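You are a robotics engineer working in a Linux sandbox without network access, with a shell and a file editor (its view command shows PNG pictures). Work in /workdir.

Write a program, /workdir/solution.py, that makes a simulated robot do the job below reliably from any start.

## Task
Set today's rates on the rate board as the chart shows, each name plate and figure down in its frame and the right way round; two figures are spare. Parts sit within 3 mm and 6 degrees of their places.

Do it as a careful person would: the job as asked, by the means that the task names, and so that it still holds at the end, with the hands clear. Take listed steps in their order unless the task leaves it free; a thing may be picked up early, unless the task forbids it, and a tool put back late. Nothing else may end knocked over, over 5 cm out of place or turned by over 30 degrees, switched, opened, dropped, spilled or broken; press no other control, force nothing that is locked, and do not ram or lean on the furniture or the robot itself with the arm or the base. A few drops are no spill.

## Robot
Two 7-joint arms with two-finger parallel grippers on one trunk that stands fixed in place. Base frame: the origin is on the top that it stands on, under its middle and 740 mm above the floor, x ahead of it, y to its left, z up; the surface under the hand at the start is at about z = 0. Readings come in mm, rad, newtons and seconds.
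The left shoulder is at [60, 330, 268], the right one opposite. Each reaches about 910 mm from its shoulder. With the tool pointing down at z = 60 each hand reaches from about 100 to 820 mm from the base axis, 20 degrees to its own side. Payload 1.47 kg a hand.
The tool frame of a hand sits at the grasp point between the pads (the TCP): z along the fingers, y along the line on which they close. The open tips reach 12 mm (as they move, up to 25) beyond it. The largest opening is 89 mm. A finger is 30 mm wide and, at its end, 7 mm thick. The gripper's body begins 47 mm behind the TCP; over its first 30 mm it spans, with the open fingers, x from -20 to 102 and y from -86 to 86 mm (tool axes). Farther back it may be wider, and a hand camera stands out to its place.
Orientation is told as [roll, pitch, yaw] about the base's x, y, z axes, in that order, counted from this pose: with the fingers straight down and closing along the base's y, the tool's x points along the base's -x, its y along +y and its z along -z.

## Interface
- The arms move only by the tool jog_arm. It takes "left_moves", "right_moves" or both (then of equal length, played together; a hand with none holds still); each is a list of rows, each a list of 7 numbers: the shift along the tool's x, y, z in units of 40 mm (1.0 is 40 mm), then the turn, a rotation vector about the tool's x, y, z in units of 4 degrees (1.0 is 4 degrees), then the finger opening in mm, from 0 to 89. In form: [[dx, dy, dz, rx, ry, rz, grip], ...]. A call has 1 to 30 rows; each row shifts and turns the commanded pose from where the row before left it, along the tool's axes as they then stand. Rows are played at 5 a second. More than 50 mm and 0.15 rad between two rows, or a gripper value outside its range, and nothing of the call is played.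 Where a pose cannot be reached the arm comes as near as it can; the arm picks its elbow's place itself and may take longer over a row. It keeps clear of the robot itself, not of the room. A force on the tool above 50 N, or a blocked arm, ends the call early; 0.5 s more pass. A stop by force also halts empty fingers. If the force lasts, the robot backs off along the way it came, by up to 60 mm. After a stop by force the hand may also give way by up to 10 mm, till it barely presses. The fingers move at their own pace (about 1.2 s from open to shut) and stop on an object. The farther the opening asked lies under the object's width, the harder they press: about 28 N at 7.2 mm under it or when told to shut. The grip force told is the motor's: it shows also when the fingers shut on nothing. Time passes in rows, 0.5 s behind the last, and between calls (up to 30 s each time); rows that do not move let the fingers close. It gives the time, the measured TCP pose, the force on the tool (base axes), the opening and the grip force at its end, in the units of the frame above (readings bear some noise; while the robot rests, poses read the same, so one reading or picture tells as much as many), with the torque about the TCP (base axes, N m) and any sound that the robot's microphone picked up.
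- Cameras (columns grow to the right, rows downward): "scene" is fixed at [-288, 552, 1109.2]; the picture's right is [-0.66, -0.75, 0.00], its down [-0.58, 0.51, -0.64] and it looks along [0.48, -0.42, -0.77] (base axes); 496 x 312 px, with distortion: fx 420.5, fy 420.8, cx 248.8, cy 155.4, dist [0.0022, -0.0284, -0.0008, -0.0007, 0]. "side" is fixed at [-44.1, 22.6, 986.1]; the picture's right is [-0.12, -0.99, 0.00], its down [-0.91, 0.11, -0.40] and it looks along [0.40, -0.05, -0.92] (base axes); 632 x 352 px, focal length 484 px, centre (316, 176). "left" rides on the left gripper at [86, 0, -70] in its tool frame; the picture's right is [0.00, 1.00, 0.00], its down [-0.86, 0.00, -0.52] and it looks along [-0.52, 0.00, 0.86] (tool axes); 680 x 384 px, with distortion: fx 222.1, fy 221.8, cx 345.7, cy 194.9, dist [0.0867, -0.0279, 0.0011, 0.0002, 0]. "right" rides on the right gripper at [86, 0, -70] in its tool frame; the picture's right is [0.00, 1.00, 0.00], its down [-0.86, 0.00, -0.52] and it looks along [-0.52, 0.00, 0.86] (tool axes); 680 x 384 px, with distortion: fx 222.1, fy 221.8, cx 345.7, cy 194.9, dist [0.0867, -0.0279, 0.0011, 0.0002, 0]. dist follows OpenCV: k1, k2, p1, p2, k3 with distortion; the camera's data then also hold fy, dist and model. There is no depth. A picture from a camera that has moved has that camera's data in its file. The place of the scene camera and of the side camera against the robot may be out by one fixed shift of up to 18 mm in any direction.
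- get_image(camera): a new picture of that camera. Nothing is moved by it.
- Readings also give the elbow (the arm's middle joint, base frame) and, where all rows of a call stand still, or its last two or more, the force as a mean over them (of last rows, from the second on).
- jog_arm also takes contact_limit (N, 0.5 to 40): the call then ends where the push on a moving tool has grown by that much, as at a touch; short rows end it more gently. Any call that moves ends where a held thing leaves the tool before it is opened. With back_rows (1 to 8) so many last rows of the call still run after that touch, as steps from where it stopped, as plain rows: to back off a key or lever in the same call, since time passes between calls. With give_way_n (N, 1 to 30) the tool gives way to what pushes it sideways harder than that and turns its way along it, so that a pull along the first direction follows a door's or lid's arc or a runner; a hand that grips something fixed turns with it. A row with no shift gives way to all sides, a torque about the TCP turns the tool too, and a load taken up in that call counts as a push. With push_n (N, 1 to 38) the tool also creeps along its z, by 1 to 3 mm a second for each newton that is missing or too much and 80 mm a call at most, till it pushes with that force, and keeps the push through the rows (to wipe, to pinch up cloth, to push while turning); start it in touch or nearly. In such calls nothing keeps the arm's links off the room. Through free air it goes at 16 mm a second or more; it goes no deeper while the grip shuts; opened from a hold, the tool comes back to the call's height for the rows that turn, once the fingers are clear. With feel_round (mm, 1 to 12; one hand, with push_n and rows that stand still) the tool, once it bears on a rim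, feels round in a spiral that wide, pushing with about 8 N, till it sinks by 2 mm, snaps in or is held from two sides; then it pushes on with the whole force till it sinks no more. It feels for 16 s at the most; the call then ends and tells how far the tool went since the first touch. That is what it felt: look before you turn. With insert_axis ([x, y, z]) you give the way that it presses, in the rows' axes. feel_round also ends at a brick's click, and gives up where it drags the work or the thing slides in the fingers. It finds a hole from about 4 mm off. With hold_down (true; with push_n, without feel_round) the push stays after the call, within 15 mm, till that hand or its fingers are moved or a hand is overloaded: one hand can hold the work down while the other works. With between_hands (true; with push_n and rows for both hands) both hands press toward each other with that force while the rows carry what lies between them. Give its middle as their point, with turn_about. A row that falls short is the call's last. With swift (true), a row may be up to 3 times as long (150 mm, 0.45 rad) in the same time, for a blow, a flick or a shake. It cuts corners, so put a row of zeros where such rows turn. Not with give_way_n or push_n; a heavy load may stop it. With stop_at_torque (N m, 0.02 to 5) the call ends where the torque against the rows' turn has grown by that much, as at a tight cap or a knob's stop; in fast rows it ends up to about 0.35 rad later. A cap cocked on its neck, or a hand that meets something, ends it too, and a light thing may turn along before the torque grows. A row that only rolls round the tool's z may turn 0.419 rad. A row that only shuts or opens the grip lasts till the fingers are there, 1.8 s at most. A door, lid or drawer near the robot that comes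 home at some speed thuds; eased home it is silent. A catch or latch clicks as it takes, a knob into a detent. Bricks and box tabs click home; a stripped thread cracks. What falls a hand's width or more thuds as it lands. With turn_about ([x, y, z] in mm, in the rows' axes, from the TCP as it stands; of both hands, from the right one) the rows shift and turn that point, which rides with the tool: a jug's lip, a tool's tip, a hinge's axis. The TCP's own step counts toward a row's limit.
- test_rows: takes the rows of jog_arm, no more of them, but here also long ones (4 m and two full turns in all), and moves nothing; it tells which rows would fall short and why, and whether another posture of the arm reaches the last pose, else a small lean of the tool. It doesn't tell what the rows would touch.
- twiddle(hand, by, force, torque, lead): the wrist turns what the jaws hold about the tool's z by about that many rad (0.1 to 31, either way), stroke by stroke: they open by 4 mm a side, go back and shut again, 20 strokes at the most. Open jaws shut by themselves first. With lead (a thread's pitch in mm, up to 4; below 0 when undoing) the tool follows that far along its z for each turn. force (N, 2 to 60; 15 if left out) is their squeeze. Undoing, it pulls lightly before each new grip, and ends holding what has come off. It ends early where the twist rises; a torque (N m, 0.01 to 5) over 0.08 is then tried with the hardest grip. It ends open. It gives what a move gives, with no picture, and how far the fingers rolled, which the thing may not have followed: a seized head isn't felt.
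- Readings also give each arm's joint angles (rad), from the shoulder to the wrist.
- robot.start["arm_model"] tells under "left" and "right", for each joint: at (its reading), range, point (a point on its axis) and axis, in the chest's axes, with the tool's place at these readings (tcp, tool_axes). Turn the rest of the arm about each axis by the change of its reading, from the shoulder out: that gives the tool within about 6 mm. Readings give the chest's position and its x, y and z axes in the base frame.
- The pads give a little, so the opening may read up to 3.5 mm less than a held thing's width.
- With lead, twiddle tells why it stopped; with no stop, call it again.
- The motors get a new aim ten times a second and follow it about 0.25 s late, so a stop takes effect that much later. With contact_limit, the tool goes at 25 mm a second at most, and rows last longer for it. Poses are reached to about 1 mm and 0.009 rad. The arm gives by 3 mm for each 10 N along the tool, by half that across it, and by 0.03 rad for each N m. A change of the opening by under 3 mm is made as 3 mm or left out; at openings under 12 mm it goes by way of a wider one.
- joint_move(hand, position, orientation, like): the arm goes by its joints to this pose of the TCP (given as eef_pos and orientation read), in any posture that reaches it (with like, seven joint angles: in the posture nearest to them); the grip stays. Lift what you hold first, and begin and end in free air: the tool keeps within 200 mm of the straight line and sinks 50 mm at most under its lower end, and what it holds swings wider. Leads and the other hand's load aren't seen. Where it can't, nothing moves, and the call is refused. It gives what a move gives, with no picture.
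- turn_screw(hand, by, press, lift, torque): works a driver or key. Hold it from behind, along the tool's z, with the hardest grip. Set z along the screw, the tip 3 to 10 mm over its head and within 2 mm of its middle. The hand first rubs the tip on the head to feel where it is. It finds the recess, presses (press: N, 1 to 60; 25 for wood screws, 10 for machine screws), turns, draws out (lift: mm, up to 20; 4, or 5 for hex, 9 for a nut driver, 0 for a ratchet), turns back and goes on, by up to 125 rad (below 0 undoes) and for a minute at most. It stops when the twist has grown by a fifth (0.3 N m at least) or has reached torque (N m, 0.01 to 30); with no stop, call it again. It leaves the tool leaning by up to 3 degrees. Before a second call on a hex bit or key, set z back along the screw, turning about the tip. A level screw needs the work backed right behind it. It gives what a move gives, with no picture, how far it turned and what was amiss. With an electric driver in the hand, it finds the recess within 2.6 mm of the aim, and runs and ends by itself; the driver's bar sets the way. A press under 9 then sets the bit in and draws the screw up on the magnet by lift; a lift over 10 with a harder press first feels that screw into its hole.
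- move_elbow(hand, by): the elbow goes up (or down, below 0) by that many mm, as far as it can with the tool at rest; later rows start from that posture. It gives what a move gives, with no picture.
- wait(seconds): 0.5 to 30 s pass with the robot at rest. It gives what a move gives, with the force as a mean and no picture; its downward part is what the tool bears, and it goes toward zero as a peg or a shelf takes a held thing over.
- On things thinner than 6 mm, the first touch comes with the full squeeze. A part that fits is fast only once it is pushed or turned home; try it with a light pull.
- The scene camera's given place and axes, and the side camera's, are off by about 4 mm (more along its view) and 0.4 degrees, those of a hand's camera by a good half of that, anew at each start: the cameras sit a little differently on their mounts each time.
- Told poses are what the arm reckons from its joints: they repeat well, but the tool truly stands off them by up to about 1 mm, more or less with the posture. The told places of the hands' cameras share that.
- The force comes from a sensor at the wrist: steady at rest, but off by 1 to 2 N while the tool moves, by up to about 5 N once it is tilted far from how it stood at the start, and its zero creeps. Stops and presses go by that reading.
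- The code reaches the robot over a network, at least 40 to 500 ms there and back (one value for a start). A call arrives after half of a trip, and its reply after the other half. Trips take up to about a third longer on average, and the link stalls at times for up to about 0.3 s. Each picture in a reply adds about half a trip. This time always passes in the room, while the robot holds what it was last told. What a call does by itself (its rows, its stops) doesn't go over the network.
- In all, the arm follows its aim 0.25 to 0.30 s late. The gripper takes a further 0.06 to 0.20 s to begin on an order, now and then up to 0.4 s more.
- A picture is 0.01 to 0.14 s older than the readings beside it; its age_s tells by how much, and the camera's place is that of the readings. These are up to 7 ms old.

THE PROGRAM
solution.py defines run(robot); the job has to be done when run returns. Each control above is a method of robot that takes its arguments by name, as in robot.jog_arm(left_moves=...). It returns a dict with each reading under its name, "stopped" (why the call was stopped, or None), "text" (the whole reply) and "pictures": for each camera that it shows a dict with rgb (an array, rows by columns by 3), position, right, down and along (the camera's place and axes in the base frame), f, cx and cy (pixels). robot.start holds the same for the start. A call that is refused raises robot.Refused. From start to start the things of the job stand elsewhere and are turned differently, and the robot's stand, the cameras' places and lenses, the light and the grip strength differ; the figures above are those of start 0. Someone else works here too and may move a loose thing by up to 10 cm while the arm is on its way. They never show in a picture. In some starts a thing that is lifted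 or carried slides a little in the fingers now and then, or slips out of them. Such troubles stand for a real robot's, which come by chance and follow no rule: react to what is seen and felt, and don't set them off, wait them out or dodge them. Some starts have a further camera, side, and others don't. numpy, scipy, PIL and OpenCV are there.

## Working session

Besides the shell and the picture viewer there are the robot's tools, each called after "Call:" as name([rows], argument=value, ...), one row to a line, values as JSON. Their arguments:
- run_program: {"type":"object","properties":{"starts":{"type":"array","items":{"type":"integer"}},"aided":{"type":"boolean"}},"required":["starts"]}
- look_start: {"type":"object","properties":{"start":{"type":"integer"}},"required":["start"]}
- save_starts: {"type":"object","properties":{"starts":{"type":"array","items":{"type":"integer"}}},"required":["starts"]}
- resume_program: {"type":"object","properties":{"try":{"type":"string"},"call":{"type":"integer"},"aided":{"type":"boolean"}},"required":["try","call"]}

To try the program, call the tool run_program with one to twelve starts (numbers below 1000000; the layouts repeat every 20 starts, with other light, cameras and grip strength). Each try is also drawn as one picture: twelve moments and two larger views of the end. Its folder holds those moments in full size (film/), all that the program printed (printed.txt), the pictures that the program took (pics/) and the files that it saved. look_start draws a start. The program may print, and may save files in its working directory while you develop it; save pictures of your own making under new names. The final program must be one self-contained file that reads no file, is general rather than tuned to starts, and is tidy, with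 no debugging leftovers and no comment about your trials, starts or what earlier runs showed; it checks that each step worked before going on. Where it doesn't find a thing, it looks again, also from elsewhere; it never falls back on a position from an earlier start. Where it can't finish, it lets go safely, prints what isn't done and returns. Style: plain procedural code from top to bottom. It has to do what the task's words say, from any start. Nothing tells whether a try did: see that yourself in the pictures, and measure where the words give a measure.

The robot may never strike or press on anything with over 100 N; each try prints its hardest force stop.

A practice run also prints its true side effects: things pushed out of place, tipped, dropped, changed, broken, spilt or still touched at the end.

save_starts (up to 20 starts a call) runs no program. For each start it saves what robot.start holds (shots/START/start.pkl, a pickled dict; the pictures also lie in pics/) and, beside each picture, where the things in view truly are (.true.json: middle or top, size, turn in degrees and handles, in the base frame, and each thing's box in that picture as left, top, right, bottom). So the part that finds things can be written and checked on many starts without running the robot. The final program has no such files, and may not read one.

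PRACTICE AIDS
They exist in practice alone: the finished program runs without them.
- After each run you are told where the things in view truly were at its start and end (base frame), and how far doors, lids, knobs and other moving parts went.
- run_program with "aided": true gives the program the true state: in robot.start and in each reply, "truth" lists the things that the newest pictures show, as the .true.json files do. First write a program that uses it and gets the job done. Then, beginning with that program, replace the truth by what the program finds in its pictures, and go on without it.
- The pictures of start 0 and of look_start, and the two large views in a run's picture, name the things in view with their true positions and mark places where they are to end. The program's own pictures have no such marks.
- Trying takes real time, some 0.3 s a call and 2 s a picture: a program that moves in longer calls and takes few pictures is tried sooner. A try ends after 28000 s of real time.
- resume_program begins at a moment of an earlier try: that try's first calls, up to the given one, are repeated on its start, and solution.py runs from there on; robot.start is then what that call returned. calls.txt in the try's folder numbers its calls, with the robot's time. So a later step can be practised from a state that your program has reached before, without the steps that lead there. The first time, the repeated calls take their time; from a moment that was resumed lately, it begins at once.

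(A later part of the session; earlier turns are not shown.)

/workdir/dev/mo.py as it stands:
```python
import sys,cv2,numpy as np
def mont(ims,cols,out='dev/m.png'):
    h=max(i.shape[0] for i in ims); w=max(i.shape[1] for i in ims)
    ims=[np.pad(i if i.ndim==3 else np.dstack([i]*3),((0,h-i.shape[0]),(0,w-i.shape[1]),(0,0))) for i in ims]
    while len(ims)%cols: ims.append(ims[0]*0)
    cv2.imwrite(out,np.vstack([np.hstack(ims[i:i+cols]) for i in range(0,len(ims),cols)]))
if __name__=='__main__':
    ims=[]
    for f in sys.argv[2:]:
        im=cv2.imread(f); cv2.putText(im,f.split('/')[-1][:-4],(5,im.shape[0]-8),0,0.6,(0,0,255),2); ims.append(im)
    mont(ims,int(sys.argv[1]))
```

```bash
cd /workdir && cat -n dev/p_job.py
```

```text
     1	# ---------------------------------------------------------------- looking round
     2	
     3	def find_board(job, hand):
     4	    """Looks for the board from above; gives the view that showed it, or None."""
     5	    for x, y, heading in ((300, 60, 180), (340, 20, 90), (320, -60, 170), (320, 170, 150),
     6	                          (400, 60, 180), (300, 60, 0)):
     7	        view = look_from(job, hand, frame(x, y, 250, -hand.side * heading))
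     8	        board = board_in(view)
     9	        if board is not None:
    10	            job.board = board
    11	            return view
    12	    return None
    13	
    14	
    15	def calibrate(job, hand):
    16	    """Measures how a hand's camera sits on its mount, by the board's marks seen from all round."""
    17	    for attempt in range(3):
    18	        sightings = []
    19	        for x, y, heading in ((-50, -10, 180), (60, 0, 150), (-60, 30, 90), (70, 0, 0),
    20	                              (-30, -30, -60)):
    21	            place = frame(hand.side * x, y, LOOK_HEIGHT - BOARD_TOP + 20 * attempt,
    22	                          90 - hand.side * heading)
    23	            view = look_from(job, hand, job.board @ place)
    24	            sightings.append((view, marks_in(view, job.board, 20)))
    25	        if sum(len(marks) > 1 for _, marks in sightings) > 3:
    26	            mount, board, errors = fit_mount(sightings, job.board)
    27	            if errors.std() < 1.5:
    28	                hand.mount, job.board = hand.mount @ mount, board
    29	                return True
    30	        find_board(job, hand)
    31	    return False
    32	
    33	
    34	def read_chart(job, hand):
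    35	    """Reads the chart till two views agree on every cell, and notes what goes where."""
    36	    readings = []
    37	    for x, y, z, pitch in ((20, 40, 300, 25), (-10, 80, 320, 35), (0, 20, 280, 30),
    38	                           (-70, 50, 310, 30), (70, 50, 310, 30), (0, 110, 330, 30),
    39	                           (0, 0, 350, 30)):
    40	        chart, names = chart_in(look_from(job, hand, job.board @ frame(x, y, z, -90, pitch)))
    41	        if chart is None:
    42	            continue
    43	        job.chart = chart
    44	        readings.append(names)
    45	        for (x, y, kind), votes in zip(CELLS, zip(*readings)):
    46	            rival, name = sorted(kind, key=votes.count)[-2:]
    47	            if votes.count(name) > votes.count(rival) + 1:
    48	                job.cells.append(SimpleNamespace(name=name, place=frame(x, y, THICKNESS),
    49	                                                 filled=False))
    50	        if len(job.cells) == len(CELLS):
    51	            return True
    52	        job.cells.clear()
    53	    return False
    54	
    55	
    56	def remember(job, view):
    57	    """Notes the loose parts that a view shows."""
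    58	    for part in parts_in(view):
    59	        if not any(cell.filled and apart(job.board @ cell.place, part.frame) < 15
    60	                   and cell.name == part.name for cell in job.cells):
    61	            job.loose = [old for old in job.loose
    62	                         if apart(old.frame, part.frame) > (25 if old.name == part.name else 12)]
    63	            job.loose.append(part)
    64	
    65	
    66	def search(job, name):
    67	    """Gives a loose part of that name; looks round for it, from more and more sides, if need be."""
    68	    hands = job.hands if name in PLATES else job.hands[::-1]
    69	    for hand, pair in product(hands, (((300, 280, 90), (300, 280, -90)),
    70	                                      ((300, 150, 90), (300, 290, 0)),
    71	                                      ((300, 0, 170), (330, 0, 45)),
    72	                                      ((400, 330, 45), (300, 380, 140)),
    73	                                      ((260, 150, 170), (380, 150, -45)))):
    74	        if any(part.name == name for part in job.loose):
    75	            break
    76	        for x, y, heading in pair:
    77	            place = frame(x, job.board[1, 3] + hand.side * y, 200, -hand.side * heading)
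    78	            remember(job, look_from(job, hand, place))
    79	    return max((part for part in job.loose if part.name == name),
    80	               key=lambda part: part.likeness, default=None)
    81	
    82	
    83	def settle(part, views):
    84	    """Fits a part's frame to the views that show it; a tilt too small to tell counts as none."""
    85	    likeness, place = align(views, part.name, part.frame, (10, 10, 10, 20, 15, 15))
    86	    pose = pose_of(place)
    87	    pose[4:] *= np.abs(np.radians(pose[4:]) * size_of(part.name)) > 2
    88	    if likeness > ALIKE - 0.05:
    89	        part.frame = frame(*pose)
    90	    return likeness > ALIKE - 0.05
    91	
    92	
    93	def shows(view, part):
    94	    """Whether a view shows the part about where it is thought to be; if so, follows it there."""
    95	    found = part_at(view, kind_of(part.name), part.frame, (11, 11))
    96	    if found is None or found.name != part.name:
    97	        return False
    98	    part.frame = found.frame
    99	    return True
   100	
   101	
   102	def examine(job, hand, part):
   103	    """Measures a part from two sides and gives those views; else notes what lies about there."""
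   104	    radius, bearing = polar(hand, part.frame)[:2]
   105	    present = polar(hand, hand.frame)[3] if apart(hand.frame, part.frame) < 60 else -hand.side * 55
   106	    places = [from_polar(hand, np.clip(radius, 240, 700), bearing, LOOK_HEIGHT, turn)
   107	              for turn in sorted(range(-150, 151, 60), key=lambda turn: abs(turn - present))]
   108	    showing, others = [], []
   109	    for place in places:
   110	        if clearance(apply(place, BODY), obstacles(job, part)) < 10:
   111	            continue
   112	        view = look_from(job, hand, place)
   113	        (showing if shows(view, part) else others).append(view)
   114	        if len(showing) > 1 and settle(part, showing[-2:]):
   115	            return showing[-2:]
   116	        if len(others) > 2 + len(showing):
   117	            break
   118	    job.loose = [other for other in job.loose if other is not part]
   119	    for view in others:
   120	        remember(job, view)
   121	    return None
   122	
   123	
   124	def follow_board(job, views):
   125	    """Corrects the board's frame by its marks; tells whether they were there."""
   126	    marks = np.concatenate([marks_in(view, job.board, 10) for view in views])
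   127	    if len(set(marks[:, 0, 1])) < 2:
   128	        return False
   129	    job.board = board_from(marks)
   130	    return True
   131	
   132	
   133	# ---------------------------------------------------------------- choosing a grasp
   134	
   135	BODY = np.array(list(product((-20, 20, 60, 102), (-86, -43, 0, 43, 86), (47, 110))))
   136	
   137	
   138	def obstacles(job, moving):
   139	    """What stands about, each as the frame and size of its top face."""
   140	    parts = [(part.frame, part.name) for part in job.loose if part is not moving]
   141	    parts += [(job.board @ cell.place, cell.name) for cell in job.cells if cell.filled]
   142	    return [(frame(), (3000, 3000)), (job.board, BOARD_SIZE), (job.chart, CHART_SIZE),
   143	            *((place, size_of(name)) for place, name in parts)]
   144	
   145	
   146	def clearance(points, things):
   147	    """The least distance from the points to the things, below 0 where one is inside or under."""
   148	    distances = []
   149	    for place, size in things:
   150	        own = apply(inv(place), points).reshape(-1, 3)
   151	        distances.append(np.c_[np.abs(own[:, :2]) - np.divide(size, 2), own[:, 2]].max(1).min())
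   152	    return min(distances)
   153	
   154	
   155	def fingertips(span, opening):
   156	    """Points of the ground that the fingertips cover as they shut, in the hand's frame."""
   157	    across = np.linspace(span / 2 + 2, opening / 2 + 7, 4)
   158	    return np.array(list(product(range(-15, 16, 5), np.r_[across, -across], [-finger_length(span)])))
   159	
   160	
   161	def share_of_steel(views, points):
   162	    """The share of the points that lie on a tray's grey edge in all the views."""
   163	    level = (points * (1, 1, 0) + (0, 0, TRAY_TOP - 3))[None]
   164	    steel = True
   165	    for view in views:
   166	        colour = flatten(view, view.rgb, frame(), level)[0]
   167	        steel &= np.ptp(colour, axis=-1) < 0.25 * colour.max(-1)
   168	    return steel.mean()
   169	
   170	
   171	def carried(place, name):
   172	    """Where a part's face is when it is lifted straight up from a frame, clear of the rest."""
   173	    sag = np.abs(place[2, :2]) @ size_of(name) / 2
   174	    return frame(z=max(CARRY_HEIGHT + sag - place[2, 3], 25)) @ place
   175	
   176	
   177	def choose_grasp(job, hand, part, target, views):
   178	    """The best hold (the hand's frame in the part's) and opening within reach, or None."""
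   179	    things, size = obstacles(job, part), size_of(part.name)
   180	    if clearance(apply(target @ frame(z=-8), grid(*size, 4)), things) < 0:
   181	        return None
   182	    sides, shifts = ((0, 180), (0, 20, -20, 38, -38)) if part.name in PLATES else ((0, 90, 180, 270), (0,))
   183	    options = []
   184	    for side, shift, pitch, slack in product(sides, shifts, (0, 15, 25), (14, 6)):
   185	        span = size[0] if side % 180 else size[1]
   186	        hold = frame(shift, 0, pitch / 8 - GRIP_DEPTH, side, pitch) @ frame(z=finger_length(span))
   187	        ends = part.frame @ hold, target @ hold
   188	        tips = apply(ends[0], fingertips(span, span + slack))
   189	        room = min(clearance(tips, things), clearance(apply(ends[1], fingertips(span, span + 8)), things))
   190	        to_marks = apply(inv(ends[1]) @ job.board, (MARK_COLUMN, apply(inv(job.board), target[:3, 3])[1], 0))
   191	        cost = (0.3 * pitch + 0.15 * abs(shift) - 0.2 * slack + 3 * max(0, 3 - room)
   192	                - to_marks[0] / norm(to_marks[:2]) + 8 * part.failed.count((side, shift)))
   193	        if part.frame[2, 3] < THICKNESS + 2:
   194	            cost += 30 * share_of_steel(views, tips)
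   195	        if all(abs(polar(hand, end)[3]) < 168 and clearance(apply(end, BODY), things) > 3
   196	               for end in ends):
   197	            options.append(SimpleNamespace(cost=cost, hold=hold, span=span, opening=span + slack,
   198	                                           kind=(side, shift)))
   199	    stations = [carried(part.frame, part.name), part.frame, carried(part.frame, part.name),
   200	                carried(target, part.name), target]
   201	    for grasp in sorted(options, key=lambda option: option.cost):
   202	        if in_reach(hand, [hand.frame] + [station @ grasp.hold for station in stations]):
   203	            return grasp
   204	    return None
   205	
   206	
   207	# ---------------------------------------------------------------- taking and setting a part
   208	
   209	def holding(hand, grasp):
   210	    return abs(hand.gap - grasp.span) < 4.5
   211	
   212	
   213	def let_go(hand, grasp):
   214	    set_grip(hand, max(grasp.span, hand.gap) + 8)
   215	    rise(hand)
   216	
   217	
   218	def seen_in_hand(view, name, held):
   219	    """The frame of a held part in the hand's, as a view shows it, or None."""
   220	    guess = match(view, [name], view.hand @ held, (10, 10))[0][2]
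   221	    likeness, place = align([view], name, guess, (4, 4, 4, 1, 4, 4))
   222	    return inv(view.hand) @ place if likeness > ALIKE - 0.1 else None
   223	
   224	
   225	def take(hand, part, grasp, views):
   226	    """Shuts the fingers on a part and notes how it sits in them; tells whether it is held."""
   227	    hand.grip = grasp.opening
   228	    move(hand, carried(part.frame, part.name) @ grasp.hold)
   229	    move(hand, part.frame @ frame(z=28) @ grasp.hold, 8, contact_limit=TOUCH + 2)
   230	    view = look(hand)
   231	    if not (shows(view, part) and settle(part, [*views, view])) and not part.doubted:
   232	        part.doubted = True
   233	        return False
   234	    move(hand, part.frame @ frame(z=GRIP_DEPTH + 8) @ grasp.hold, 8, contact_limit=TOUCH + 2)
   235	    if move(hand, part.frame @ grasp.hold, 3, contact_limit=TOUCH):
   236	        move(hand, frame(z=2) @ hand.frame)
   237	    grasp.held = inv(grasp.hold)
   238	    grasp.held[[0, 2], 3] = (inv(hand.frame) @ part.frame)[[0, 2], 3]
   239	    if norm((grasp.hold @ grasp.held)[:3, 3]) < 5:
   240	        set_grip(hand, grasp.span - SQUEEZE)
   241	        if holding(hand, grasp):
   242	            seen = seen_in_hand(look(hand), part.name, grasp.held)
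   243	            grasp.seen = grasp.held if seen is None else seen
   244	            return True
   245	        let_go(hand, grasp)
   246	    part.failed.append(grasp.kind)
   247	    return False
   248	
   249	
   250	def follow_slide(view, name, grasp):
   251	    """Corrects how a part sits in the hand where it has moved in the picture since it was taken."""
   252	    seen = seen_in_hand(view, name, grasp.seen)
   253	    if seen is not None:
   254	        ends = np.outer((-1, 0, 1), (size_of(name)[0] / 2 - 10, 0, 0))
   255	        before, now = (project(view, view.hand @ held, ends) for held in (grasp.seen, seen))
   256	        if norm(now - before, axis=1).max() > 1.2:
   257	            grasp.held, grasp.seen = seen @ inv(grasp.seen) @ grasp.held, seen
   258	
   259	
   260	def lower(hand, grasp, place):
   261	    """Lowers the held part onto a place till it touches; tells how far above it that was."""
   262	    goal = place @ inv(grasp.held)
   263	    if not move(hand, frame(z=RIM_HEIGHT + 5) @ goal, 5, contact_limit=TOUCH):
   264	        if apart(hand.frame, goal) > 0.3:
   265	            move(hand, frame(z=RIM_HEIGHT + 4) @ goal)
   266	        move(hand, frame(z=goal[2, 3] - 4 - hand.frame[2, 3]) @ hand.frame, 2, contact_limit=TOUCH)
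   267	    height = hand.frame[2, 3] - goal[2, 3]
   268	    move(hand, frame(z=1) @ hand.frame)
   269	    return height
   270	
   271	
   272	def set_in(job, hand, part, grasp, cell):
   273	    """Carries the held part to its cell and lets it go there, or else back where it lay."""
   274	    move(hand, carried(part.frame, part.name) @ grasp.hold, 15)
   275	    height = np.inf
   276	    for nudge in (0, -1.5, 1.5):
   277	        if holding(hand, grasp):
   278	            move(hand, carried(job.board @ cell.place, part.name) @ inv(grasp.held))
   279	        if not holding(hand, grasp):
   280	            break
   281	        view = look(hand)
   282	        follow_slide(view, part.name, grasp)
   283	        if not follow_board(job, [view]):
   284	            move(hand, frame(z=90) @ hand.frame)
   285	            if not follow_board(job, [look(hand)]):
   286	                height = np.inf
   287	                break
   288	            move(hand, view.hand)
   289	        height = lower(hand, grasp, frame(*nudge * hand.frame[:2, 0]) @ job.board @ cell.place)
   290	        if height < RIM_HEIGHT - 2.5:
   291	            break
   292	    if holding(hand, grasp) and height > RIM_HEIGHT + 4:
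   293	        move(hand, frame(z=25) @ hand.frame)
   294	        move(hand, carried(part.frame, part.name) @ inv(grasp.held))
   295	        lower(hand, grasp, part.frame)
   296	    part.frame = hand.frame @ grasp.held
   297	    part.frame[2, 3] = min(part.frame[2, 3], BOARD_TOP + THICKNESS)
   298	    let_go(hand, grasp)
   299	
   300	
   301	def sits_in(job, cell, part):
   302	    x, y, z, yaw, pitch, roll = pose_of(inv(job.board @ cell.place) @ part.frame)
   303	    return np.hypot(x, y) < 2.6 and abs(z) < 1.7 and max(abs(yaw), abs(pitch), abs(roll)) < 5
   304	
   305	
   306	def check(job, hand, cell, part):
   307	    """Looks closely whether the part is down in its cell, and notes it as set or as loose."""
   308	    views = examine(job, hand, part)
   309	    if views and not follow_board(job, views):
   310	        find_board(job, hand)
   311	    cell.filled = bool(views) and sits_in(job, cell, part)
   312	    job.loose = [other for other in job.loose if other is not part]
   313	    if views and not cell.filled:
   314	        job.loose.append(part)
   315	
   316	
   317	def hands_for(job, *places):
   318	    """The hands, the one nearest to the places first."""
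   319	    return sorted(job.hands, key=lambda hand: sum(apart(hand.shoulder, each) for each in places))
   320	
   321	
   322	def fill(job, cell):
   323	    """One attempt at a cell; tells whether it is worth another at once, should it have failed."""
   324	    part = search(job, cell.name)
   325	    if part is None:
   326	        return False
   327	    for hand in hands_for(job, part.frame, job.board @ cell.place):
   328	        views = examine(job, hand, part)
   329	        if views is None:
   330	            return True
   331	        if apart(part.frame, job.board @ cell.place) < 10 and follow_board(job, views) \
   332	                and sits_in(job, cell, part):
   333	            check(job, hand, cell, part)
   334	            return True
   335	        for other in job.loose:
   336	            if other is not part and apart(other.frame, part.frame) < sum(size_of(other.name)) + 20:
   337	                showing = [view for view in views if shows(view, other)]
   338	                if len(showing) > 1:
   339	                    settle(other, showing)
   340	        grasp = choose_grasp(job, hand, part, job.board @ cell.place, views)
   341	        if grasp is None:
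   342	            continue
   343	        if take(hand, part, grasp, views):
   344	            set_in(job, hand, part, grasp, cell)
   345	            check(job, hand, cell, part)
   346	        return True
   347	    return False
   348	
   349	
   350	def inspect(job):
   351	    """Looks the whole board over; tells whether every part is still in its place."""
   352	    view = find_board(job, job.hands[1])
   353	    if view is None:
   354	        return False
   355	    doubtful = []
   356	    for cell in job.cells:
   357	        place = job.board @ cell.place
   358	        likeness, seen = align([view], cell.name, place, (5, 5, 0.001, 5, 0.001, 0.001))
   359	        if cell.filled and (likeness < ALIKE or apart(seen, place) > 2.6):
   360	            doubtful.append(cell)
   361	    for cell in doubtful:
   362	        part = make_part(cell.name, job.board @ cell.place)
   363	        check(job, hands_for(job, part.frame)[0], cell, part)
   364	    return all(cell.filled for cell in job.cells)
   365	
   366	
   367	# ---------------------------------------------------------------- the job
   368	
   369	def set_rates(job):
   370	    """Does the job; gives what is left undone, or None."""
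   371	    if find_board(job, job.hands[0]) is None:
   372	        return "nothing is set: the rate board was not found"
   373	    if not read_chart(job, job.hands[0]):
   374	        return "nothing is set: the chart could not be read"
   375	    if not all(calibrate(job, hand) for hand in job.hands):
   376	        return "nothing is set: the hand cameras could not be measured against the board"
   377	    for _ in range(4):
   378	        for cell in sorted(job.cells, key=lambda cell: cell.name in FIGURES):
   379	            for _ in range(7):
   380	                if cell.filled or not fill(job, cell):
   381	                    break
   382	        if inspect(job):
   383	            return None
   384	        job.loose = []
   385	    missing = [cell.name for cell in job.cells if not cell.filled]
   386	    return "not set: " + ", ".join(missing) if missing else "the last look found no board"
   387	
   388	
   389	def run(robot):
   390	    job = SimpleNamespace(hands=[make_hand(robot, "left", 1), make_hand(robot, "right", -1)],
   391	                          board=None, chart=None, cells=[], loose=[])
   392	    undone = set_rates(job)
   393	    park_others(job, None)
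   394	    print("Not done; " + undone if undone else "The rates are set as the chart shows.")
```

```bash
cd /workdir && cat dev/p_see.py dev/p_find.py; cat dev/p_log.py dev/build.py
```

```text
FIGURES = tuple("0123456789")
PLATES = tuple(name for name in WORD_PRINT if name != "Rs")
CELLS = [(x, y, PLATES if x == PLATE_COLUMN else FIGURES)
         for y in ROWS for x in (PLATE_COLUMN, *FIGURE_COLUMNS)]


# ---------------------------------------------------------------- geometry

def frame(x=0.0, y=0.0, z=0.0, yaw=0.0, pitch=0.0, roll=0.0):
    result = np.eye(4)
    result[:3, :3] = Rotation.from_euler("ZYX", [yaw, pitch, roll], degrees=True).as_matrix()
    result[:3, 3] = x, y, z
    return result


def pose_of(place):
    return np.r_[place[:3, 3], Rotation.from_matrix(place[:3, :3]).as_euler("ZYX", degrees=True)]


def apply(place, points):
    return np.asarray(points, float) @ place[:3, :3].T + place[:3, 3]


def apart(one, other):
    """Level distance between two frames."""
    return norm(one[:2, 3] - other[:2, 3])


def grid(width, height, step=1):
    """Points of a face about its middle, laid out like the pixels of a picture."""
    xs, ys = np.arange(0, width, step), np.arange(0, height, step)
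    x, y = np.meshgrid(xs - xs.mean(), ys.mean() - ys)
    return np.dstack([x, y, np.zeros_like(x)])


def size_of(name):
    return PLATE_SIZE if name in PLATES else FIGURE_SIZE


def kind_of(name):
    return PLATES if name in PLATES else FIGURES


# ---------------------------------------------------------------- the prints

def blur(image, sigma):
    return cv2.GaussianBlur(np.float32(image), (0, 0), sigma)


def glyphs_in(drawing):
    """The glyphs of a drawing, as arrays of ink cover from 0 to 1."""
    glyphs = []
    for block in drawing.strip().split("\n\n"):
        for lines in zip(*(line.split("|")[1:-1] for line in block.splitlines())):
            glyphs.append(np.float32([[SHADES.index(c) for c in line] for line in lines]) / 9)
    return glyphs


def make_prints():
    """Each print as it stands on its face, one pixel to the mm, less 1 mm of border."""
    digits = glyphs_in(FIGURE_PRINT)
    digits.append(digits[6][::-1, ::-1])
    prints = {}
    for name, glyph in zip(FIGURES, digits):
        prints[name] = np.pad(glyph, ((1, 6), (7, 7)))
        prints[name][28:31, 5:23] = [[0.6], [0.8], [0.15]]  # the line under a figure
        prints["chart " + name] = np.pad(glyph, ((1, 1), (5, 5)))
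    for name, drawing in WORD_PRINT.items():
        glyph = glyphs_in(drawing)[0]
        across, down = (np.subtract(size_of(name), 2) - glyph.shape[::-1]) // 2
        prints[name] = np.pad(glyph, ((down, down), (across, across)))
    return prints


PRINTS = make_prints()


# ---------------------------------------------------------------- pictures

def project(view, place, points):
    """Pixels at which the points of a frame show."""
    x, y, z = np.moveaxis(np.float32(apply(inv(view.camera) @ place, points)), -1, 0)
    x, y = x / np.maximum(z, 1), y / np.maximum(z, 1)
    k1, k2, p1, p2, k3 = map(float, view.lens["dist"])
    r2 = np.minimum(x * x + y * y, 3.3)
    radial = 1 + r2 * (k1 + r2 * (k2 + r2 * k3))
    column = x * radial + 2 * p1 * x * y + p2 * (r2 + 2 * x * x)
    row = y * radial + 2 * p2 * x * y + p1 * (r2 + 2 * y * y)
    return np.float32(np.stack([view.lens["f"] * column + view.lens["cx"],
                                view.lens["fy"] * row + view.lens["cy"]], -1))


def finger_length(gap):
    """How far the fingertips reach beyond the TCP at an opening."""
    return np.interp(gap, (34, 45, 60, 75, 89), (24.7, 23.6, 21.1, 17.2, 11.8))


def make_view(picture, mount, hand_frame, gap):
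    """A picture with its camera's frame and a mask of the pixels that the fingers leave clear."""
    told = np.eye(4)
    told[:3] = np.transpose([picture[key] for key in ("right", "down", "along", "position")])
    rgb = np.float32(picture["rgb"])
    view = SimpleNamespace(camera=told @ mount, hand=hand_frame, lens=picture, rgb=rgb,
                           grey=rgb @ np.float32([0.2, 0.6, 0.2]),
                           clear=np.ones(rgb.shape[:2], np.uint8))
    tip, inner = -finger_length(gap), gap / 2
    pad = list(product((-15, 15), (inner + 1, inner + 11), (tip, tip + 42)))
    link = [*product((-16, 16), (inner + 1, inner + 20), (tip + 40,)),
            *product((-20, 20), (17, inner + 45), (60,))]
    for side, corners in product((-1, 1), (pad, link)):
        outline = cv2.convexHull(project(view, hand_frame, np.multiply(corners, (1, side, 1))))
        cv2.fillConvexPoly(view.clear, np.int32(outline.round()), 0)
    return view


def flatten(view, image, place, points):
    """What an image of the view shows at the points of a face, and which of them are in sight."""
    pixels = project(view, place, points)
    return (cv2.remap(image, pixels, None, cv2.INTER_CUBIC, borderMode=cv2.BORDER_REPLICATE),
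            cv2.remap(view.clear, pixels, None, cv2.INTER_NEAREST))


def ink_on(view, place, points, name):
    """Contrast of the strokes on a face against their ground; shadows drop out of it."""
    grey, seen = flatten(view, view.grey, place, points)
    sign = 1 if name in WORD_PRINT else -1
    disc = cv2.getStructuringElement(cv2.MORPH_ELLIPSE, (21, 21))
    ground = sign * cv2.morphologyEx(sign * blur(grey, 0.6), cv2.MORPH_OPEN, disc)
    return sign * (grey - ground) / (np.abs(ground) + 10), seen


def strokes(ink, sigma):
    """The fine pattern of the ink, brought to one contrast all over the face."""
    detail = blur(ink, sigma) - blur(ink, sigma + 1.5)
    return detail / np.sqrt(blur(detail ** 2, 6) + 0.3 * detail.var() + 1e-5)


def match(view, names, place, margin, turns=(0,), ranges=(1,)):
    """Slides prints over a face, also turned and nearer or farther along the line of sight.

    Gives (correlation, name, frame) for each print, the best first.
    """
    height, width = PRINTS[names[0]].shape
    points = grid(width + 2 * margin[0], height + 2 * margin[1])
    shifts = grid(2 * margin[0] + 1, 2 * margin[1] + 1).reshape(-1, 3)
    models = np.transpose([blur(PRINTS[name], 1.2).ravel() for name in names])
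    models = (models - models.mean(0)) / models.std(0) / len(models)
    best = {name: (-1, name, place) for name in names}
    for turn, share in product(turns, ranges):
        trial = place @ frame(yaw=turn)
        trial[:3, 3] += (share - 1) * (place[:3, 3] - view.camera[:3, 3])
        ink = blur(ink_on(view, trial, points, names[0])[0], 0.9)
        windows = sliding_window_view(ink, (height, width)).reshape(len(shifts), -1)
        variance = np.einsum("ij,ij->i", windows, windows) / len(models) - windows.mean(1) ** 2
        for name, scores in zip(names, (windows @ models).T / np.sqrt(variance + 1e-4)):
            if scores.max() > best[name][0]:
                best[name] = (scores.max(), name, trial @ frame(*shifts[scores.argmax()]))
    return sorted(best.values(), key=lambda entry: -entry[0])


def compare(view, name, place, sigma):
    """Likeness of a face to a print, what differs, and how that changes with the face's pose."""
    points = grid(*PRINTS[name].shape[::-1])
    ink, seen = ink_on(view, place, points, name)
    eye = apply(inv(place), view.camera[:3, 3])
    if (PRINTS[name] * seen).sum() < 0.7 * PRINTS[name].sum() or eye[2] < 0.2 * norm(eye):
        return 0.0, np.zeros(0), np.zeros((0, 6))
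    model = strokes(blur(PRINTS[name], 0.5 * norm(eye) / view.lens["f"]), sigma)
    down, across = ((slope * seen).ravel() for slope in np.gradient(model))
    ink, model = (strokes(ink, sigma) * seen).ravel(), (model * seen).ravel()
    points = points.reshape(-1, 3)
    slope = np.c_[across, -down, np.zeros_like(down)] / model.std()
    slope[:, 2] = (slope * (points - eye)).sum(1) / eye[2]
    ink = (ink - ink.mean()) / max(ink.std(), 0.01)
    model = (model - model.mean()) / model.std()
    likeness = float((ink * model).mean())
    twist = np.radians(np.cross(points, slope)[:, ::-1])
    return likeness, ink - likeness * model, np.c_[slope, twist]


def align(views, name, place, spread):
    """Fits the frame of a print to views; spread tells how far each part of its pose may be off.

    Gives the least likeness among the views and the frame.
    """
    start, stiffness = place, np.diag(1 / np.square(spread, dtype=float))
    for sigma in (2, 1.2, 0.7):
        for _ in range(8):
            normal, pull = stiffness.copy(), stiffness @ pose_of(inv(start) @ place)
            scores = []
            for view in views:
                likeness, error, slope = compare(view, name, place, sigma)
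                weighted = slope.T / (1 + (error / 0.3) ** 2) / sigma ** 2
                normal += weighted @ slope
                pull += weighted @ error
                scores.append(likeness)
            step = -np.linalg.solve(normal, pull)
            place = place @ frame(*step)
            if np.abs(step).max() < 0.05 * sigma ** 2:
                break
    return min(scores), place


def make_part(name, place, likeness=1.0):
    return SimpleNamespace(name=name, frame=place, likeness=likeness, doubted=False, failed=[])


def recognise(view, guesses, spread):
    """Which of the guesses from match() is right, with its frame; None where that isn't plain."""
    rough = [(compare(view, name, place, 1.5)[0], name, place) for _, name, place in guesses]
    least = max(0.68, max(entry[0] for entry in rough) - 0.1)
    fits = [(*align([view], name, place, spread), name)
            for likeness, name, place in rough if likeness > least]
    fits.sort(key=lambda fit: -fit[0])
    if not fits or fits[0][0] < ALIKE or (fits[1:] and 1 - fits[1][0] < 1.4 * (1 - fits[0][0])):
        return None
    likeness, place, name = fits[0]
    return make_part(name, place, likeness)


# ---------------------------------------------------------------- finding the parts

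def correlate(image, kernels):
    return fftconvolve(image[None], np.float32(kernels)[:, ::-1, ::-1], "valid", axes=(1, 2))


def lettering(ink):
    """How much the strokes bend and end about each pixel: words do, straight rims don't."""
    return 10 * blur(np.sqrt(np.abs(cv2.cornerMinEigenVal(blur(np.minimum(ink, 1), 0.8), 7))), 2)


def printed_spots(view, names):
    """Rough frames of the places where something like one of the prints lies."""
    height = view.camera[2, 3] - PART_LEVEL
    level = frame(*(view.camera[:2, 3] + 0.7 * height * view.camera[:2, 2]), PART_LEVEL)
    ink, seen = ink_on(view, level, grid(*[int(height + 380)] * 2), names[0])
    feature, least = (lettering, 0.55) if names == PLATES else (np.abs, 0.84)
    yaws = range(0, 180, 5) if names == PLATES else range(0, 360, 10)
    image = blur(feature(ink) * seen, 0.9)[::2, ::2]
    models = [blur(feature(PRINTS[name]), 1.2) for name in names]
    half = (np.array(models[0].shape[::-1]) - 1) / 2
    window = grid(*[int(2 * norm(half))] * 2, 2)
    scores = []
    for yaw in yaws:
        pixels = np.float32(apply(frame(yaw=-yaw), window)[..., :2] * (1, -1) + half)
        inside = (np.abs(pixels - half) <= half).all(-1)
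        weight = inside / inside.sum()
        turned = [cv2.remap(model, pixels, None, cv2.INTER_LINEAR) for model in models]
        kernels = [weight * (each - each[inside].mean()) / each[inside].std() for each in turned]
        variance = correlate(image ** 2, [weight])[0] - correlate(image, [weight])[0] ** 2
        scores.append(correlate(image, kernels).max(0) / np.sqrt(variance + 0.001))
    best, turn = np.max(scores, 0), np.argmax(scores, 0)
    points = 2 * grid(*best.shape)
    spots = []
    while best.max() > least and len(spots) < 3 * len(names):
        at = np.unravel_index(best.argmax(), best.shape)
        spot = frame(*points[at], yaws[turn[at]])
        spots.append(level @ spot)
        best[(np.abs(apply(inv(spot), points)[..., :2]) < half + 3).all(-1)] = 0
    return spots


def part_at(view, names, place, margin):
    """The plate or figure that a view shows about a place, either way round, or None."""
    turns, step = ((-2, 2), 0.03) if names == PLATES else ((0,), 0.07)
    ranges = np.arange(0.88, 1.07, step)
    guesses = [guess for way in (0, 180)
               for guess in match(view, names, place @ frame(yaw=way), margin, turns, ranges)[:3]]
    return recognise(view, guesses, (10, 10, 10, 20, 4, 4))


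def parts_in(view):
    """All plates and figures that a view shows."""
    parts = [part_at(view, names, spot, margin)
             for names, margin in ((PLATES, (14, 6)), (FIGURES, (4, 6)))
             for spot in printed_spots(view, names)]
    return [part for part in parts if part and part.frame[2, 3] < 70 and part.frame[2, 2] > 0.7]


# ---------------------------------------------------------------- the board and the chart

def green_panel(view, planes):
    """The frame, in one of the planes, at which a green face of the board's size fits best."""
    red, green, blue = np.moveaxis(blur(view.rgb, 1), -1, 0)
    share = np.clip(15 * (green - red) / (green + red + 10) - 1.2, -1, 1)
    greenness = np.where(green > 0.8 * blue, share, -1)
    outside = (np.abs(grid(*np.add(BOARD_SIZE, 48), 4)[..., :2]) - np.divide(BOARD_SIZE, 2)).max(-1)
    outline = np.float32(np.where(outside < -24, 0.2, np.clip(-outside / 2, -1, 1)))
    best = (0.4, None)
    for plane in planes:
        image, seen = flatten(view, greenness, plane, grid(900, 900, 4))
        scores = cv2.matchTemplate(image * seen, outline / np.abs(outline).sum(), cv2.TM_CCORR)
        if scores.max() > best[0]:
            shifts = 4 * grid(*scores.shape[::-1]).reshape(-1, 3)
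            best = (scores.max(), plane @ frame(*shifts[scores.argmax()]))
    return best[1]


def marks_in(view, board, margin):
    """The board's "Rs" marks that a view shows, as (place on the board, place in the room)."""
    marks = []
    for row in ROWS:
        near = match(view, ["Rs"], board @ frame(MARK_COLUMN, row), (margin, margin))[0][2]
        likeness, place = align([view], "Rs", near, (9, 9, 0.001, 9, 0.001, 0.001))
        if likeness > ALIKE:
            marks.append(((MARK_COLUMN, row, 0), place[:3, 3]))
    return np.array(marks).reshape(-1, 2, 3)


def board_from(marks):
    """The level frame of the board that has these marks."""
    own, seen = marks[:, 0], marks[:, 1]
    up = (own[:, 1] - own[:, 1].mean()) @ seen
    return frame(*seen.mean(0), np.degrees(np.arctan2(-up[0], up[1]))) @ frame(*-own.mean(0))


def board_in(view):
    """The board's frame from a view that shows most of it, or None."""
    rough = green_panel(view, [frame(350, 0, BOARD_TOP, yaw) for yaw in range(-132, -47, 3)])
    marks = [] if rough is None else marks_in(view, rough, 20)
    return board_from(marks) if len(marks) > 1 else None


def fit_mount(sightings, board):
    """How a camera sits off its told place, from (view, marks) taken all round the board."""
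    def errors(values):
        mount, place = frame(*values[:6]), board @ frame(*values[6:8], 0, values[8])
        arm_errors = values[9:].reshape(-1, 3)
        result = [values[:3] / 3, values[3:6] / 0.25, arm_errors.ravel() / 0.3]
        for (view, marks), arm_error in zip(sightings, arm_errors):
            seen = apply(inv(view.camera), marks[:, 1])
            due = apply(inv(view.camera @ mount), apply(place, marks[:, 0]) + arm_error)
            offset = seen[:, :2] / seen[:, 2:] - due[:, :2] / due[:, 2:]
            result.append(offset.ravel() * view.lens["f"] / 0.15)
        return np.concatenate(result)

    values = least_squares(errors, np.zeros(9 + 3 * len(sightings))).x
    values = least_squares(errors, values, loss="soft_l1", f_scale=2).x
    return frame(*values[:6]), board @ frame(*values[6:8], 0, values[8]), errors(values)


def chart_in(view):
    """The chart's frame and the names in its cells (None where unread), or (None, None)."""
    planes = [frame(x, 0, 120, yaw, 0, CHART_SLOPE)
              for x in range(470, 800, 10) for yaw in range(-120, -59, 5)]
    chart = green_panel(view, planes)
    if chart is None:
        return None, None
    names = []
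    for x, y, kind in CELLS:
        prints = PLATES if kind == PLATES else ["chart " + name for name in FIGURES]
        guesses = match(view, prints, chart @ frame(x, y), (10, 10), (0,), (0.9, 0.93, 0.96, 1))
        cell = recognise(view, guesses, (20, 20, 20, 5, 3, 3))
        names.append(cell and cell.name.removeprefix("chart "))
    chart[:3, 3] += (CHART_SCALE - 1) * (chart[:3, 3] - view.camera[:3, 3])
    return (chart, names) if names.count(None) < len(names) / 2 else (None, None)




# ======== dev logging (not part of the final file)
import pickle as _pk, time as _time, traceback as _tb
_F=open('out.txt','w'); _V=[]; _S={'truth':[],'clock':0,'n':0}; _run=run
def _p(*a): print('%6.1f #%d'%(_S['clock'],_S['n']),*a,file=_F,flush=True)
def _f(F): return None if F is None else ' '.join('%.1f'%x for x in pose_of(F))
_NUM='zero one two three four five six seven eight nine'.split()
def _true(name,F):
    n='figure %s tile'%_NUM[int(name)] if name in FIGURES else name.lower()+' plate'
    T=[t for t in _S['truth'] if t['name']==n]
    if not T: return ''
    t=min(T,key=lambda t:norm(t['centre']-F[:3,3])); return 'TRUE %s %s t%s'%(' '.join('%d'%x for x in np.add(t['centre'],[0,0,9])),t['yaw'],t['tilt'])
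class _R:
    def __init__(s,r): s.r=r; s.start=r.start; s.Refused=r.Refused
    def __getattr__(s,n):
        def call(**k):
            _S['n']+=1
            try: r=getattr(s.r,n)(**k)
            except s.Refused as e: _p('  REFUSED',n,str(e)[:200]); raise
            _S['clock']=r.get('clock',_S['clock'])
            if n=='get_image': _S['truth']=r.get('truth',[])
            if r['stopped'] and 'as much as was asked' not in r['stopped']: _p('  STOP',n,r['stopped'][:150])
            if n=='test_rows' and 'fall short' in r['text']: _p('  short',r['text'][:100].replace('\n',' '))
            for key in r:
                if 'sound' in key and r[key]: _p('  SOUND',r[key])
            return r
        return call
def _wrap(name,show):
    fn=globals()[name]
    def w(*a,**k):
        r=fn(*a,**k); s=show(r,*a)
        if s is not None: _p(name,*s)
        return r
    globals()[name]=w
def _keep(v,hand):
    _V.append(dict(lens={k:x for k,x in v.lens.items() if k!='rgb'},png=cv2.imencode('.jpg',v.lens['rgb'][:,:,::-1],[1,97,cv2.IMWRITE_JPEG_SAMPLING_FACTOR,cv2.IMWRITE_JPEG_SAMPLING_FACTOR_444])[1],mount=hand.mount,hand=v.hand,gap=hand.gap,side=hand.name,truth=_S['truth'])); v.i=len(_V)-1
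_wrap('look',_keep)
_wrap('board_in',lambda r,v:('v%d'%v.i,_f(r)))
_wrap('chart_in',lambda r,v:('v%d'%v.i,_f(r[0]),r[1] and ''.join((x or '?')[:3] for x in r[1])))
_wrap('fit_mount',lambda r,s,b:([len(m) for _,m in s],_f(r[0]),'|',_f(r[1]),'err %.2f'%r[2].std()))
_wrap('parts_in',lambda r,v:('v%d'%v.i,*['%s(%d,%d,%d,%d)'%(p.name[:3],*pose_of(p.frame)[:4]) for p in r]))
_wrap('examine',lambda r,j,h,p:(h.name,p.name,r and ['v%d'%v.i for v in r],'last v%d'%(len(_V)-1),_f(p.frame),_true(p.name,p.frame)))
_wrap('choose_grasp',lambda r,*a:(r and (r.kind,round(pose_of(r.hold)[4]),r.opening,round(float(r.cost),1)),))
_wrap('take',lambda r,h,p,g,v:(r,'v%d'%(len(_V)-1),_f(p.frame),'gap',h.gap,'held',_f(getattr(g,'held',None)),'seen',_f(getattr(g,'seen',None)),'doubted'*p.doubted,_true(p.name,p.frame)))
_wrap('follow_slide',lambda r,v,n,g:('v%d'%v.i,'held',_f(g.held),'|',_f(v.hand@g.held),_true(n,v.hand)))
_wrap('follow_board',lambda r,j,v:None if r else ('FAILED',[x.i for x in v]))
_wrap('lower',lambda r,h,g,p:('h %.1f'%r,_f(p)))
_wrap('sits_in',lambda r,j,c,p:(r,_f(inv(j.board@c.place)@p.frame)))
_wrap('inspect',lambda r,j:(r,))
def run(robot):
    t=_time.time()
    try: _run(_R(robot))
    except Exception: _p(_tb.format_exc()); raise
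    finally:
        _p('END real %.0f cpu %.0f views %d'%(_time.time()-t,_time.process_time(),len(_V))); _pk.dump(_V,open('views.pkl','wb'))
import sys,os
parts=['p_head','p_const','p_font','p_see','p_find','p_move','p_job']
src=''.join(open(f'dev/{p}.py').read() for p in parts if os.path.exists(f'dev/{p}.py'))
open('dev/sol.py','w').write(src)
if len(sys.argv)>1:
    open('solution.py','w').write(src+''.join(open(f'dev/{p}.py').read() for p in sys.argv[1:] if p!='final'))
```

```bash
cd /workdir && grep -v short runs/007_start0/out.txt | cut -c1-260 | sed -n '1,200p' | tail -110 | head -90; cat dev/vw.py
```

```text
 512.2 #337 follow_board FAILED [94]
 514.3 #339 follow_board FAILED [95]
 526.6 #345 lower h -0.2 171.9 -313.1 18.3 -171.2 0.0 0.0
 538.0 #353 examine right 7 ['v96', 'v97'] last v97 171.7 -312.5 18.3 -170.8 0.0 0.0 TRUE 172 -312 18 -171.0 t0
 538.0 #353 follow_board FAILED [96, 97]
 541.3 #355 board_in v98 332.4 29.1 16.0 -90.0 0.0 0.0
 541.3 #355 sits_in False 231.5 -174.6 -15.7 -80.8 0.0 0.0
 548.5 #359 examine right 7 ['v99', 'v100'] last v100 172.3 -312.3 19.1 -171.4 0.0 0.0 TRUE 172 -312 18 -171.0 t0
 548.5 #364 choose_grasp ((180, 0), 15, 48, 27.4)
 561.0 #369 take False v101 172.3 -312.3 18.9 -171.4 0.0 0.0 gap 48.0 held 10.6 0.0 -60.3 180.0 15.0 0.0 seen None  TRUE 172 -312 18 -171.0 t0
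 568.6 #375 examine right 7 ['v102', 'v103'] last v103 171.5 -312.3 18.5 -170.7 0.0 0.0 TRUE 172 -312 18 -171.0 t0
 568.6 #388 choose_grasp ((180, 0), 15, 48, 34.9)
 582.2 #395 take True v105 171.4 -312.4 18.3 -170.7 0.0 0.0 gap 34.0 held -2.3 0.0 -17.5 180.0 15.0 0.0 seen -0.4 -0.0 -16.3 179.9 15.3 -0.3  TRUE 172 -312 18 -170.0 t0
 588.2 #398 follow_slide v106 held -2.3 0.0 -17.5 180.0 15.0 0.0 | 345.7 -80.8 67.3 -89.8 0.3 0.2 TRUE 345 -80 66 -90.0 t0
 588.2 #398 follow_board FAILED [106]
 590.3 #400 follow_board FAILED [107]
 601.7 #405 lower h 0.3 171.4 -312.4 18.3 -170.7 0.0 0.0
 612.7 #413 examine right 7 ['v108', 'v109'] last v109 172.3 -312.0 18.0 -170.8 0.0 0.0 TRUE 173 -311 18 -171.0 t0
 612.7 #413 follow_board FAILED [108, 109]
 616.0 #415 board_in v110 332.4 29.0 16.0 -90.0 0.0 0.0
 616.0 #415 sits_in False 230.9 -174.1 -16.0 -80.8 0.0 0.0
 623.0 #419 examine right 2 ['v111', 'v112'] last v112 420.1 -203.7 22.0 -85.4 0.0 0.0 TRUE 420 -203 22 -85.0 t0
 623.0 #420 choose_grasp ((180, 0), 0, 48, -3.8)
 632.7 #427 take True v114 420.1 -203.5 22.5 -84.9 0.0 0.0 gap 34.0 held 0.3 -0.0 -15.0 -180.0 0.0 0.0 seen 1.3 -0.1 -14.0 -179.7 0.1 -0.4  TRUE 420 -203 22 -84.0 t0
 637.3 #430 follow_slide v115 held 0.3 -0.0 -15.0 -180.0 0.0 0.0 | 288.3 -27.8 66.4 -89.8 0.1 -0.4 TRUE 288 -27 66 -89.0 t1
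 643.8 #434 lower h 0.7 289.1 -26.9 34.0 -89.9 0.0 0.0
 652.3 #441 examine right 2 ['v116', 'v117'] last v117 288.7 -26.3 33.9 -89.8 0.0 0.0 TRUE 289 -25 34 -90.0 t0
 652.3 #441 sits_in True -0.6 -0.1 -0.1 0.1 0.0 0.0
 658.0 #445 examine right 4 ['v118', 'v119'] last v119 420.1 -265.8 22.1 -83.3 0.0 0.0 TRUE 420 -265 22 -83.0 t0
 658.0 #446 choose_grasp ((180, 0), 0, 48, -3.8)
 667.7 #453 take True v121 420.2 -265.5 22.8 -83.0 0.0 0.0 gap 34.0 held -0.6 -0.0 -14.7 -180.0 0.0 0.0 seen 0.6 -0.1 -13.4 180.0 0.7 -0.4  TRUE 419 -265 22 -83.0 t0
 672.4 #456 follow_slide v122 held -0.6 -0.0 -14.7 -180.0 0.0 0.0 | 289.2 -79.4 66.0 -89.9 0.3 -0.1 TRUE 289 -79 65 -90.0 t0
 679.1 #460 lower h 1.1 289.0 -80.6 34.0 -90.0 0.0 0.0
 688.0 #467 examine right 4 ['v123', 'v124'] last v124 288.9 -81.3 34.1 -90.3 0.0 0.0 TRUE 289 -81 34 -90.0 t0
 688.0 #467 sits_in True 0.5 0.0 0.1 -0.4 0.0 0.0
 693.5 #471 examine right 3 ['v125', 'v126'] last v126 304.0 -204.0 22.0 -99.0 0.0 0.0 TRUE 304 -203 22 -99.0 t0
 693.5 #472 choose_grasp ((180, 0), 0, 48, -3.8)
 704.0 #479 take True v128 304.1 -204.0 22.2 -98.7 0.0 0.0 gap 34.0 held 0.1 -0.0 -14.7 -180.0 0.0 0.0 seen 1.1 -0.1 -13.3 179.4 0.2 -0.5  TRUE 304 -203 22 -98.0 t0
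 708.5 #482 follow_slide v129 held 0.1 -0.0 -14.7 -180.0 0.0 0.0 | 231.4 -27.0 65.9 -90.0 -0.1 -0.1 TRUE 231 -26 66 -90.0 t0
 714.3 #485 lower h 0.7 231.0 -27.2 34.0 -90.0 0.0 0.0
 723.3 #492 examine right 3 ['v130', 'v131'] last v131 231.0 -26.4 34.2 -89.9 0.0 0.0 TRUE 231 -26 34 -90.0 t0
 723.3 #492 sits_in True -0.6 -0.1 0.2 0.0 0.0 0.0
 729.4 #496 examine right 5 ['v132', 'v133'] last v133 362.2 -327.6 22.9 -84.5 0.0 0.0 TRUE 362 -327 22 -84.0 t0
 729.4 #497 choose_grasp ((180, 0), 0, 48, -3.8)
 738.4 #504 take True v135 362.2 -327.6 22.8 -84.4 0.0 0.0 gap 34.0 held -0.0 -0.0 -14.5 -180.0 0.0 0.0 seen 0.5 -0.0 -14.6 179.8 0.7 0.0  TRUE 362 -327 22 -85.0 t0
 743.8 #507 follow_slide v136 held -0.0 -0.0 -14.5 -180.0 0.0 0.0 | 231.5 -81.1 66.0 -90.0 0.0 0.0 TRUE 231 -81 64 -90.0 t0
 750.4 #511 lower h 1.7 231.0 -81.0 34.0 -90.0 0.0 0.0
 759.3 #518 examine right 5 ['v137', 'v138'] last v138 230.3 -80.9 34.2 -89.9 0.0 0.0 TRUE 230 -80 34 -90.0 t0
 759.3 #518 sits_in True 0.0 -0.7 0.2 0.1 0.0 0.0
 762.5 #520 board_in v139 332.4 29.2 16.0 -90.0 0.0 0.0
 762.5 #520 inspect False
 765.4 #522 parts_in v140 8(303,-265,22,-84) 7(173,-310,20,-171) 0(245,-266,20,-90)
 773.3 #524 parts_in v141 4(288,-78,31,-90) 5(230,-81,34,-88) 8(304,-265,20,-85) 2(347,-19,28,-91) 3(229,-21,30,-89) 2(288,-24,32,-90) 7(172,-311,18,-170) 1(407,-15,26,-89)
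 784.2 #528 examine right 7 ['v142', 'v143'] last v143 172.7 -311.8 18.5 -171.0 0.0 0.0 TRUE 173 -311 18 -171.0 t0
 784.2 #531 choose_grasp ((180, 0), 15, 48, 12.5)
 795.3 #536 take False v144 172.8 -311.7 18.6 -171.0 0.0 0.0 gap 47.6 held 9.1 0.0 -60.0 180.0 15.0 0.0 seen None  TRUE 173 -311 18 -171.0 t0
 803.1 #542 examine right 7 ['v145', 'v146'] last v146 172.6 -311.7 18.3 -171.0 0.0 0.0 TRUE 173 -311 18 -171.0 t0
 803.1 #545 choose_grasp ((180, 0), 15, 48, 17.8)
 814.3 #552 take True v148 172.6 -311.8 18.4 -170.5 0.0 0.0 gap 34.0 held -2.0 0.0 -17.4 180.0 15.0 0.0 seen -0.9 -0.1 -15.5 -180.0 15.3 -0.1  TRUE 173 -311 18 -170.0 t0
 820.0 #555 follow_slide v149 held -2.0 0.0 -17.4 180.0 15.0 0.0 | 346.4 -81.6 65.5 -90.2 -0.2 -0.2 TRUE 346 -81 65 -90.0 t0
 820.0 #555 follow_board FAILED [149]
 822.1 #557 follow_board FAILED [150]
 834.6 #563 lower h 0.5 172.6 -311.8 18.4 -170.5 0.0 0.0
 845.5 #571 examine right 7 ['v151', 'v152'] last v152 173.6 -310.6 19.5 -171.3 0.0 0.0 TRUE 173 -310 18 -170.0 t0
 845.5 #571 follow_board FAILED [151, 152]
 848.3 #573 board_in v153 332.5 29.1 16.0 -90.0 0.0 0.0
 848.3 #573 sits_in False 229.7 -172.8 -14.5 -81.3 0.0 0.0
 854.6 #577 examine right 7 ['v154', 'v155'] last v155 172.9 -311.2 18.5 -170.3 0.0 0.0 TRUE 173 -310 18 -170.0 t0
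 854.6 #580 choose_grasp ((180, 0), 15, 48, 19.4)
 866.1 #585 take False v156 172.8 -311.3 18.4 -170.4 0.0 0.0 gap 48.0 held 10.4 0.0 -58.2 180.0 15.0 0.0 seen None  TRUE 173 -310 18 -170.0 t0
 873.8 #591 examine right 7 ['v157', 'v158'] last v158 173.1 -311.4 18.9 -170.6 0.0 0.0 TRUE 173 -310 18 -170.0 t0
 873.8 #598 choose_grasp ((180, 0), 15, 48, 25.8)
 887.3 #605 take True v160 173.0 -311.4 18.7 -170.5 0.0 0.0 gap 34.0 held -1.9 0.0 -16.3 180.0 15.0 0.0 seen -0.6 -0.1 -15.7 179.9 15.2 -0.6  TRUE 173 -310 18 -170.0 t0
 893.1 #608 follow_slide v161 held -1.9 0.0 -16.3 180.0 15.0 0.0 | 346.9 -81.2 64.5 -90.5 -0.0 -0.2 TRUE 347 -80 63 -90.0 t1
 893.1 #608 follow_board FAILED [161]
 895.2 #610 follow_board FAILED [162]
 907.5 #616 lower h 0.8 173.0 -311.4 18.7 -170.5 0.0 0.0
 918.6 #624 examine right 7 ['v163', 'v164'] last v164 172.7 -310.9 18.8 -170.3 0.0 0.0 TRUE 173 -310 18 -170.0 t0
 918.6 #624 follow_board FAILED [163, 164]
 921.2 #626 board_in v165 332.3 29.1 16.0 -90.0 0.0 0.0
 921.2 #626 sits_in False 229.9 -173.8 -15.2 -80.4 0.0 0.0
 927.6 #630 examine right 7 ['v166', 'v167'] last v167 172.8 -310.7 18.8 -170.4 0.0 0.0 TRUE 173 -310 18 -170.0 t0
 927.6 #636 choose_grasp ((180, 0), 15, 48, 26.9)
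 940.0 #641 take False v168 172.7 -310.9 18.4 -170.4 0.0 0.0 gap 47.6 held 9.6 0.0 -59.6 180.0 15.0 0.0 seen None  TRUE 173 -310 18 -170.0 t0
 947.8 #647 examine right 7 ['v169', 'v170'] last v170 172.0 -311.1 18.2 -170.0 0.0 0.0 TRUE 173 -310 18 -170.0 t0
 947.8 #660 choose_grasp ((180, 0), 15, 48, 33.8)
 961.8 #667 take True v172 172.2 -311.1 18.2 -169.9 0.0 0.0 gap 34.0 held -2.6 0.0 -16.9 180.0 15.0 0.0 seen -1.1 -0.2 -15.3 180.0 15.4 -0.3  TRUE 173 -311 18 -169.0 t0
 967.6 #670 follow_slide v173 held -2.6 0.0 -16.9 180.0 15.0 0.0 | 347.5 -80.8 67.1 -90.2 0.3 -0.2 TRUE 348 -79 67 -90.0 t0
 967.6 #670 follow_board FAILED [173]
 969.7 #672 follow_board FAILED [174]
import sys,pickle,time; sys.path.insert(0,'dev')
from sol import *
from mo import mont
def load(d): return pickle.load(open(f'runs/{d}/views.pkl','rb'))
def mk(e):
    v=make_view(dict(e['lens'],rgb=cv2.imdecode(e['png'],1)[:,:,::-1]),e['mount'],e['hand'],e['gap']); v.truth=e['truth']; v.side=e['side']; return v
if __name__=='__main__':
    ims=[]
    for a in sys.argv[2:]:
        if '_' in a: L=load(a); d=a; continue
        im=cv2.imdecode(L[int(a)]['png'],1); cv2.putText(im,d+' v'+a,(5,376),0,0.6,(0,0,255),2); ims.append(im)
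    mont(ims,int(sys.argv[1]))
```

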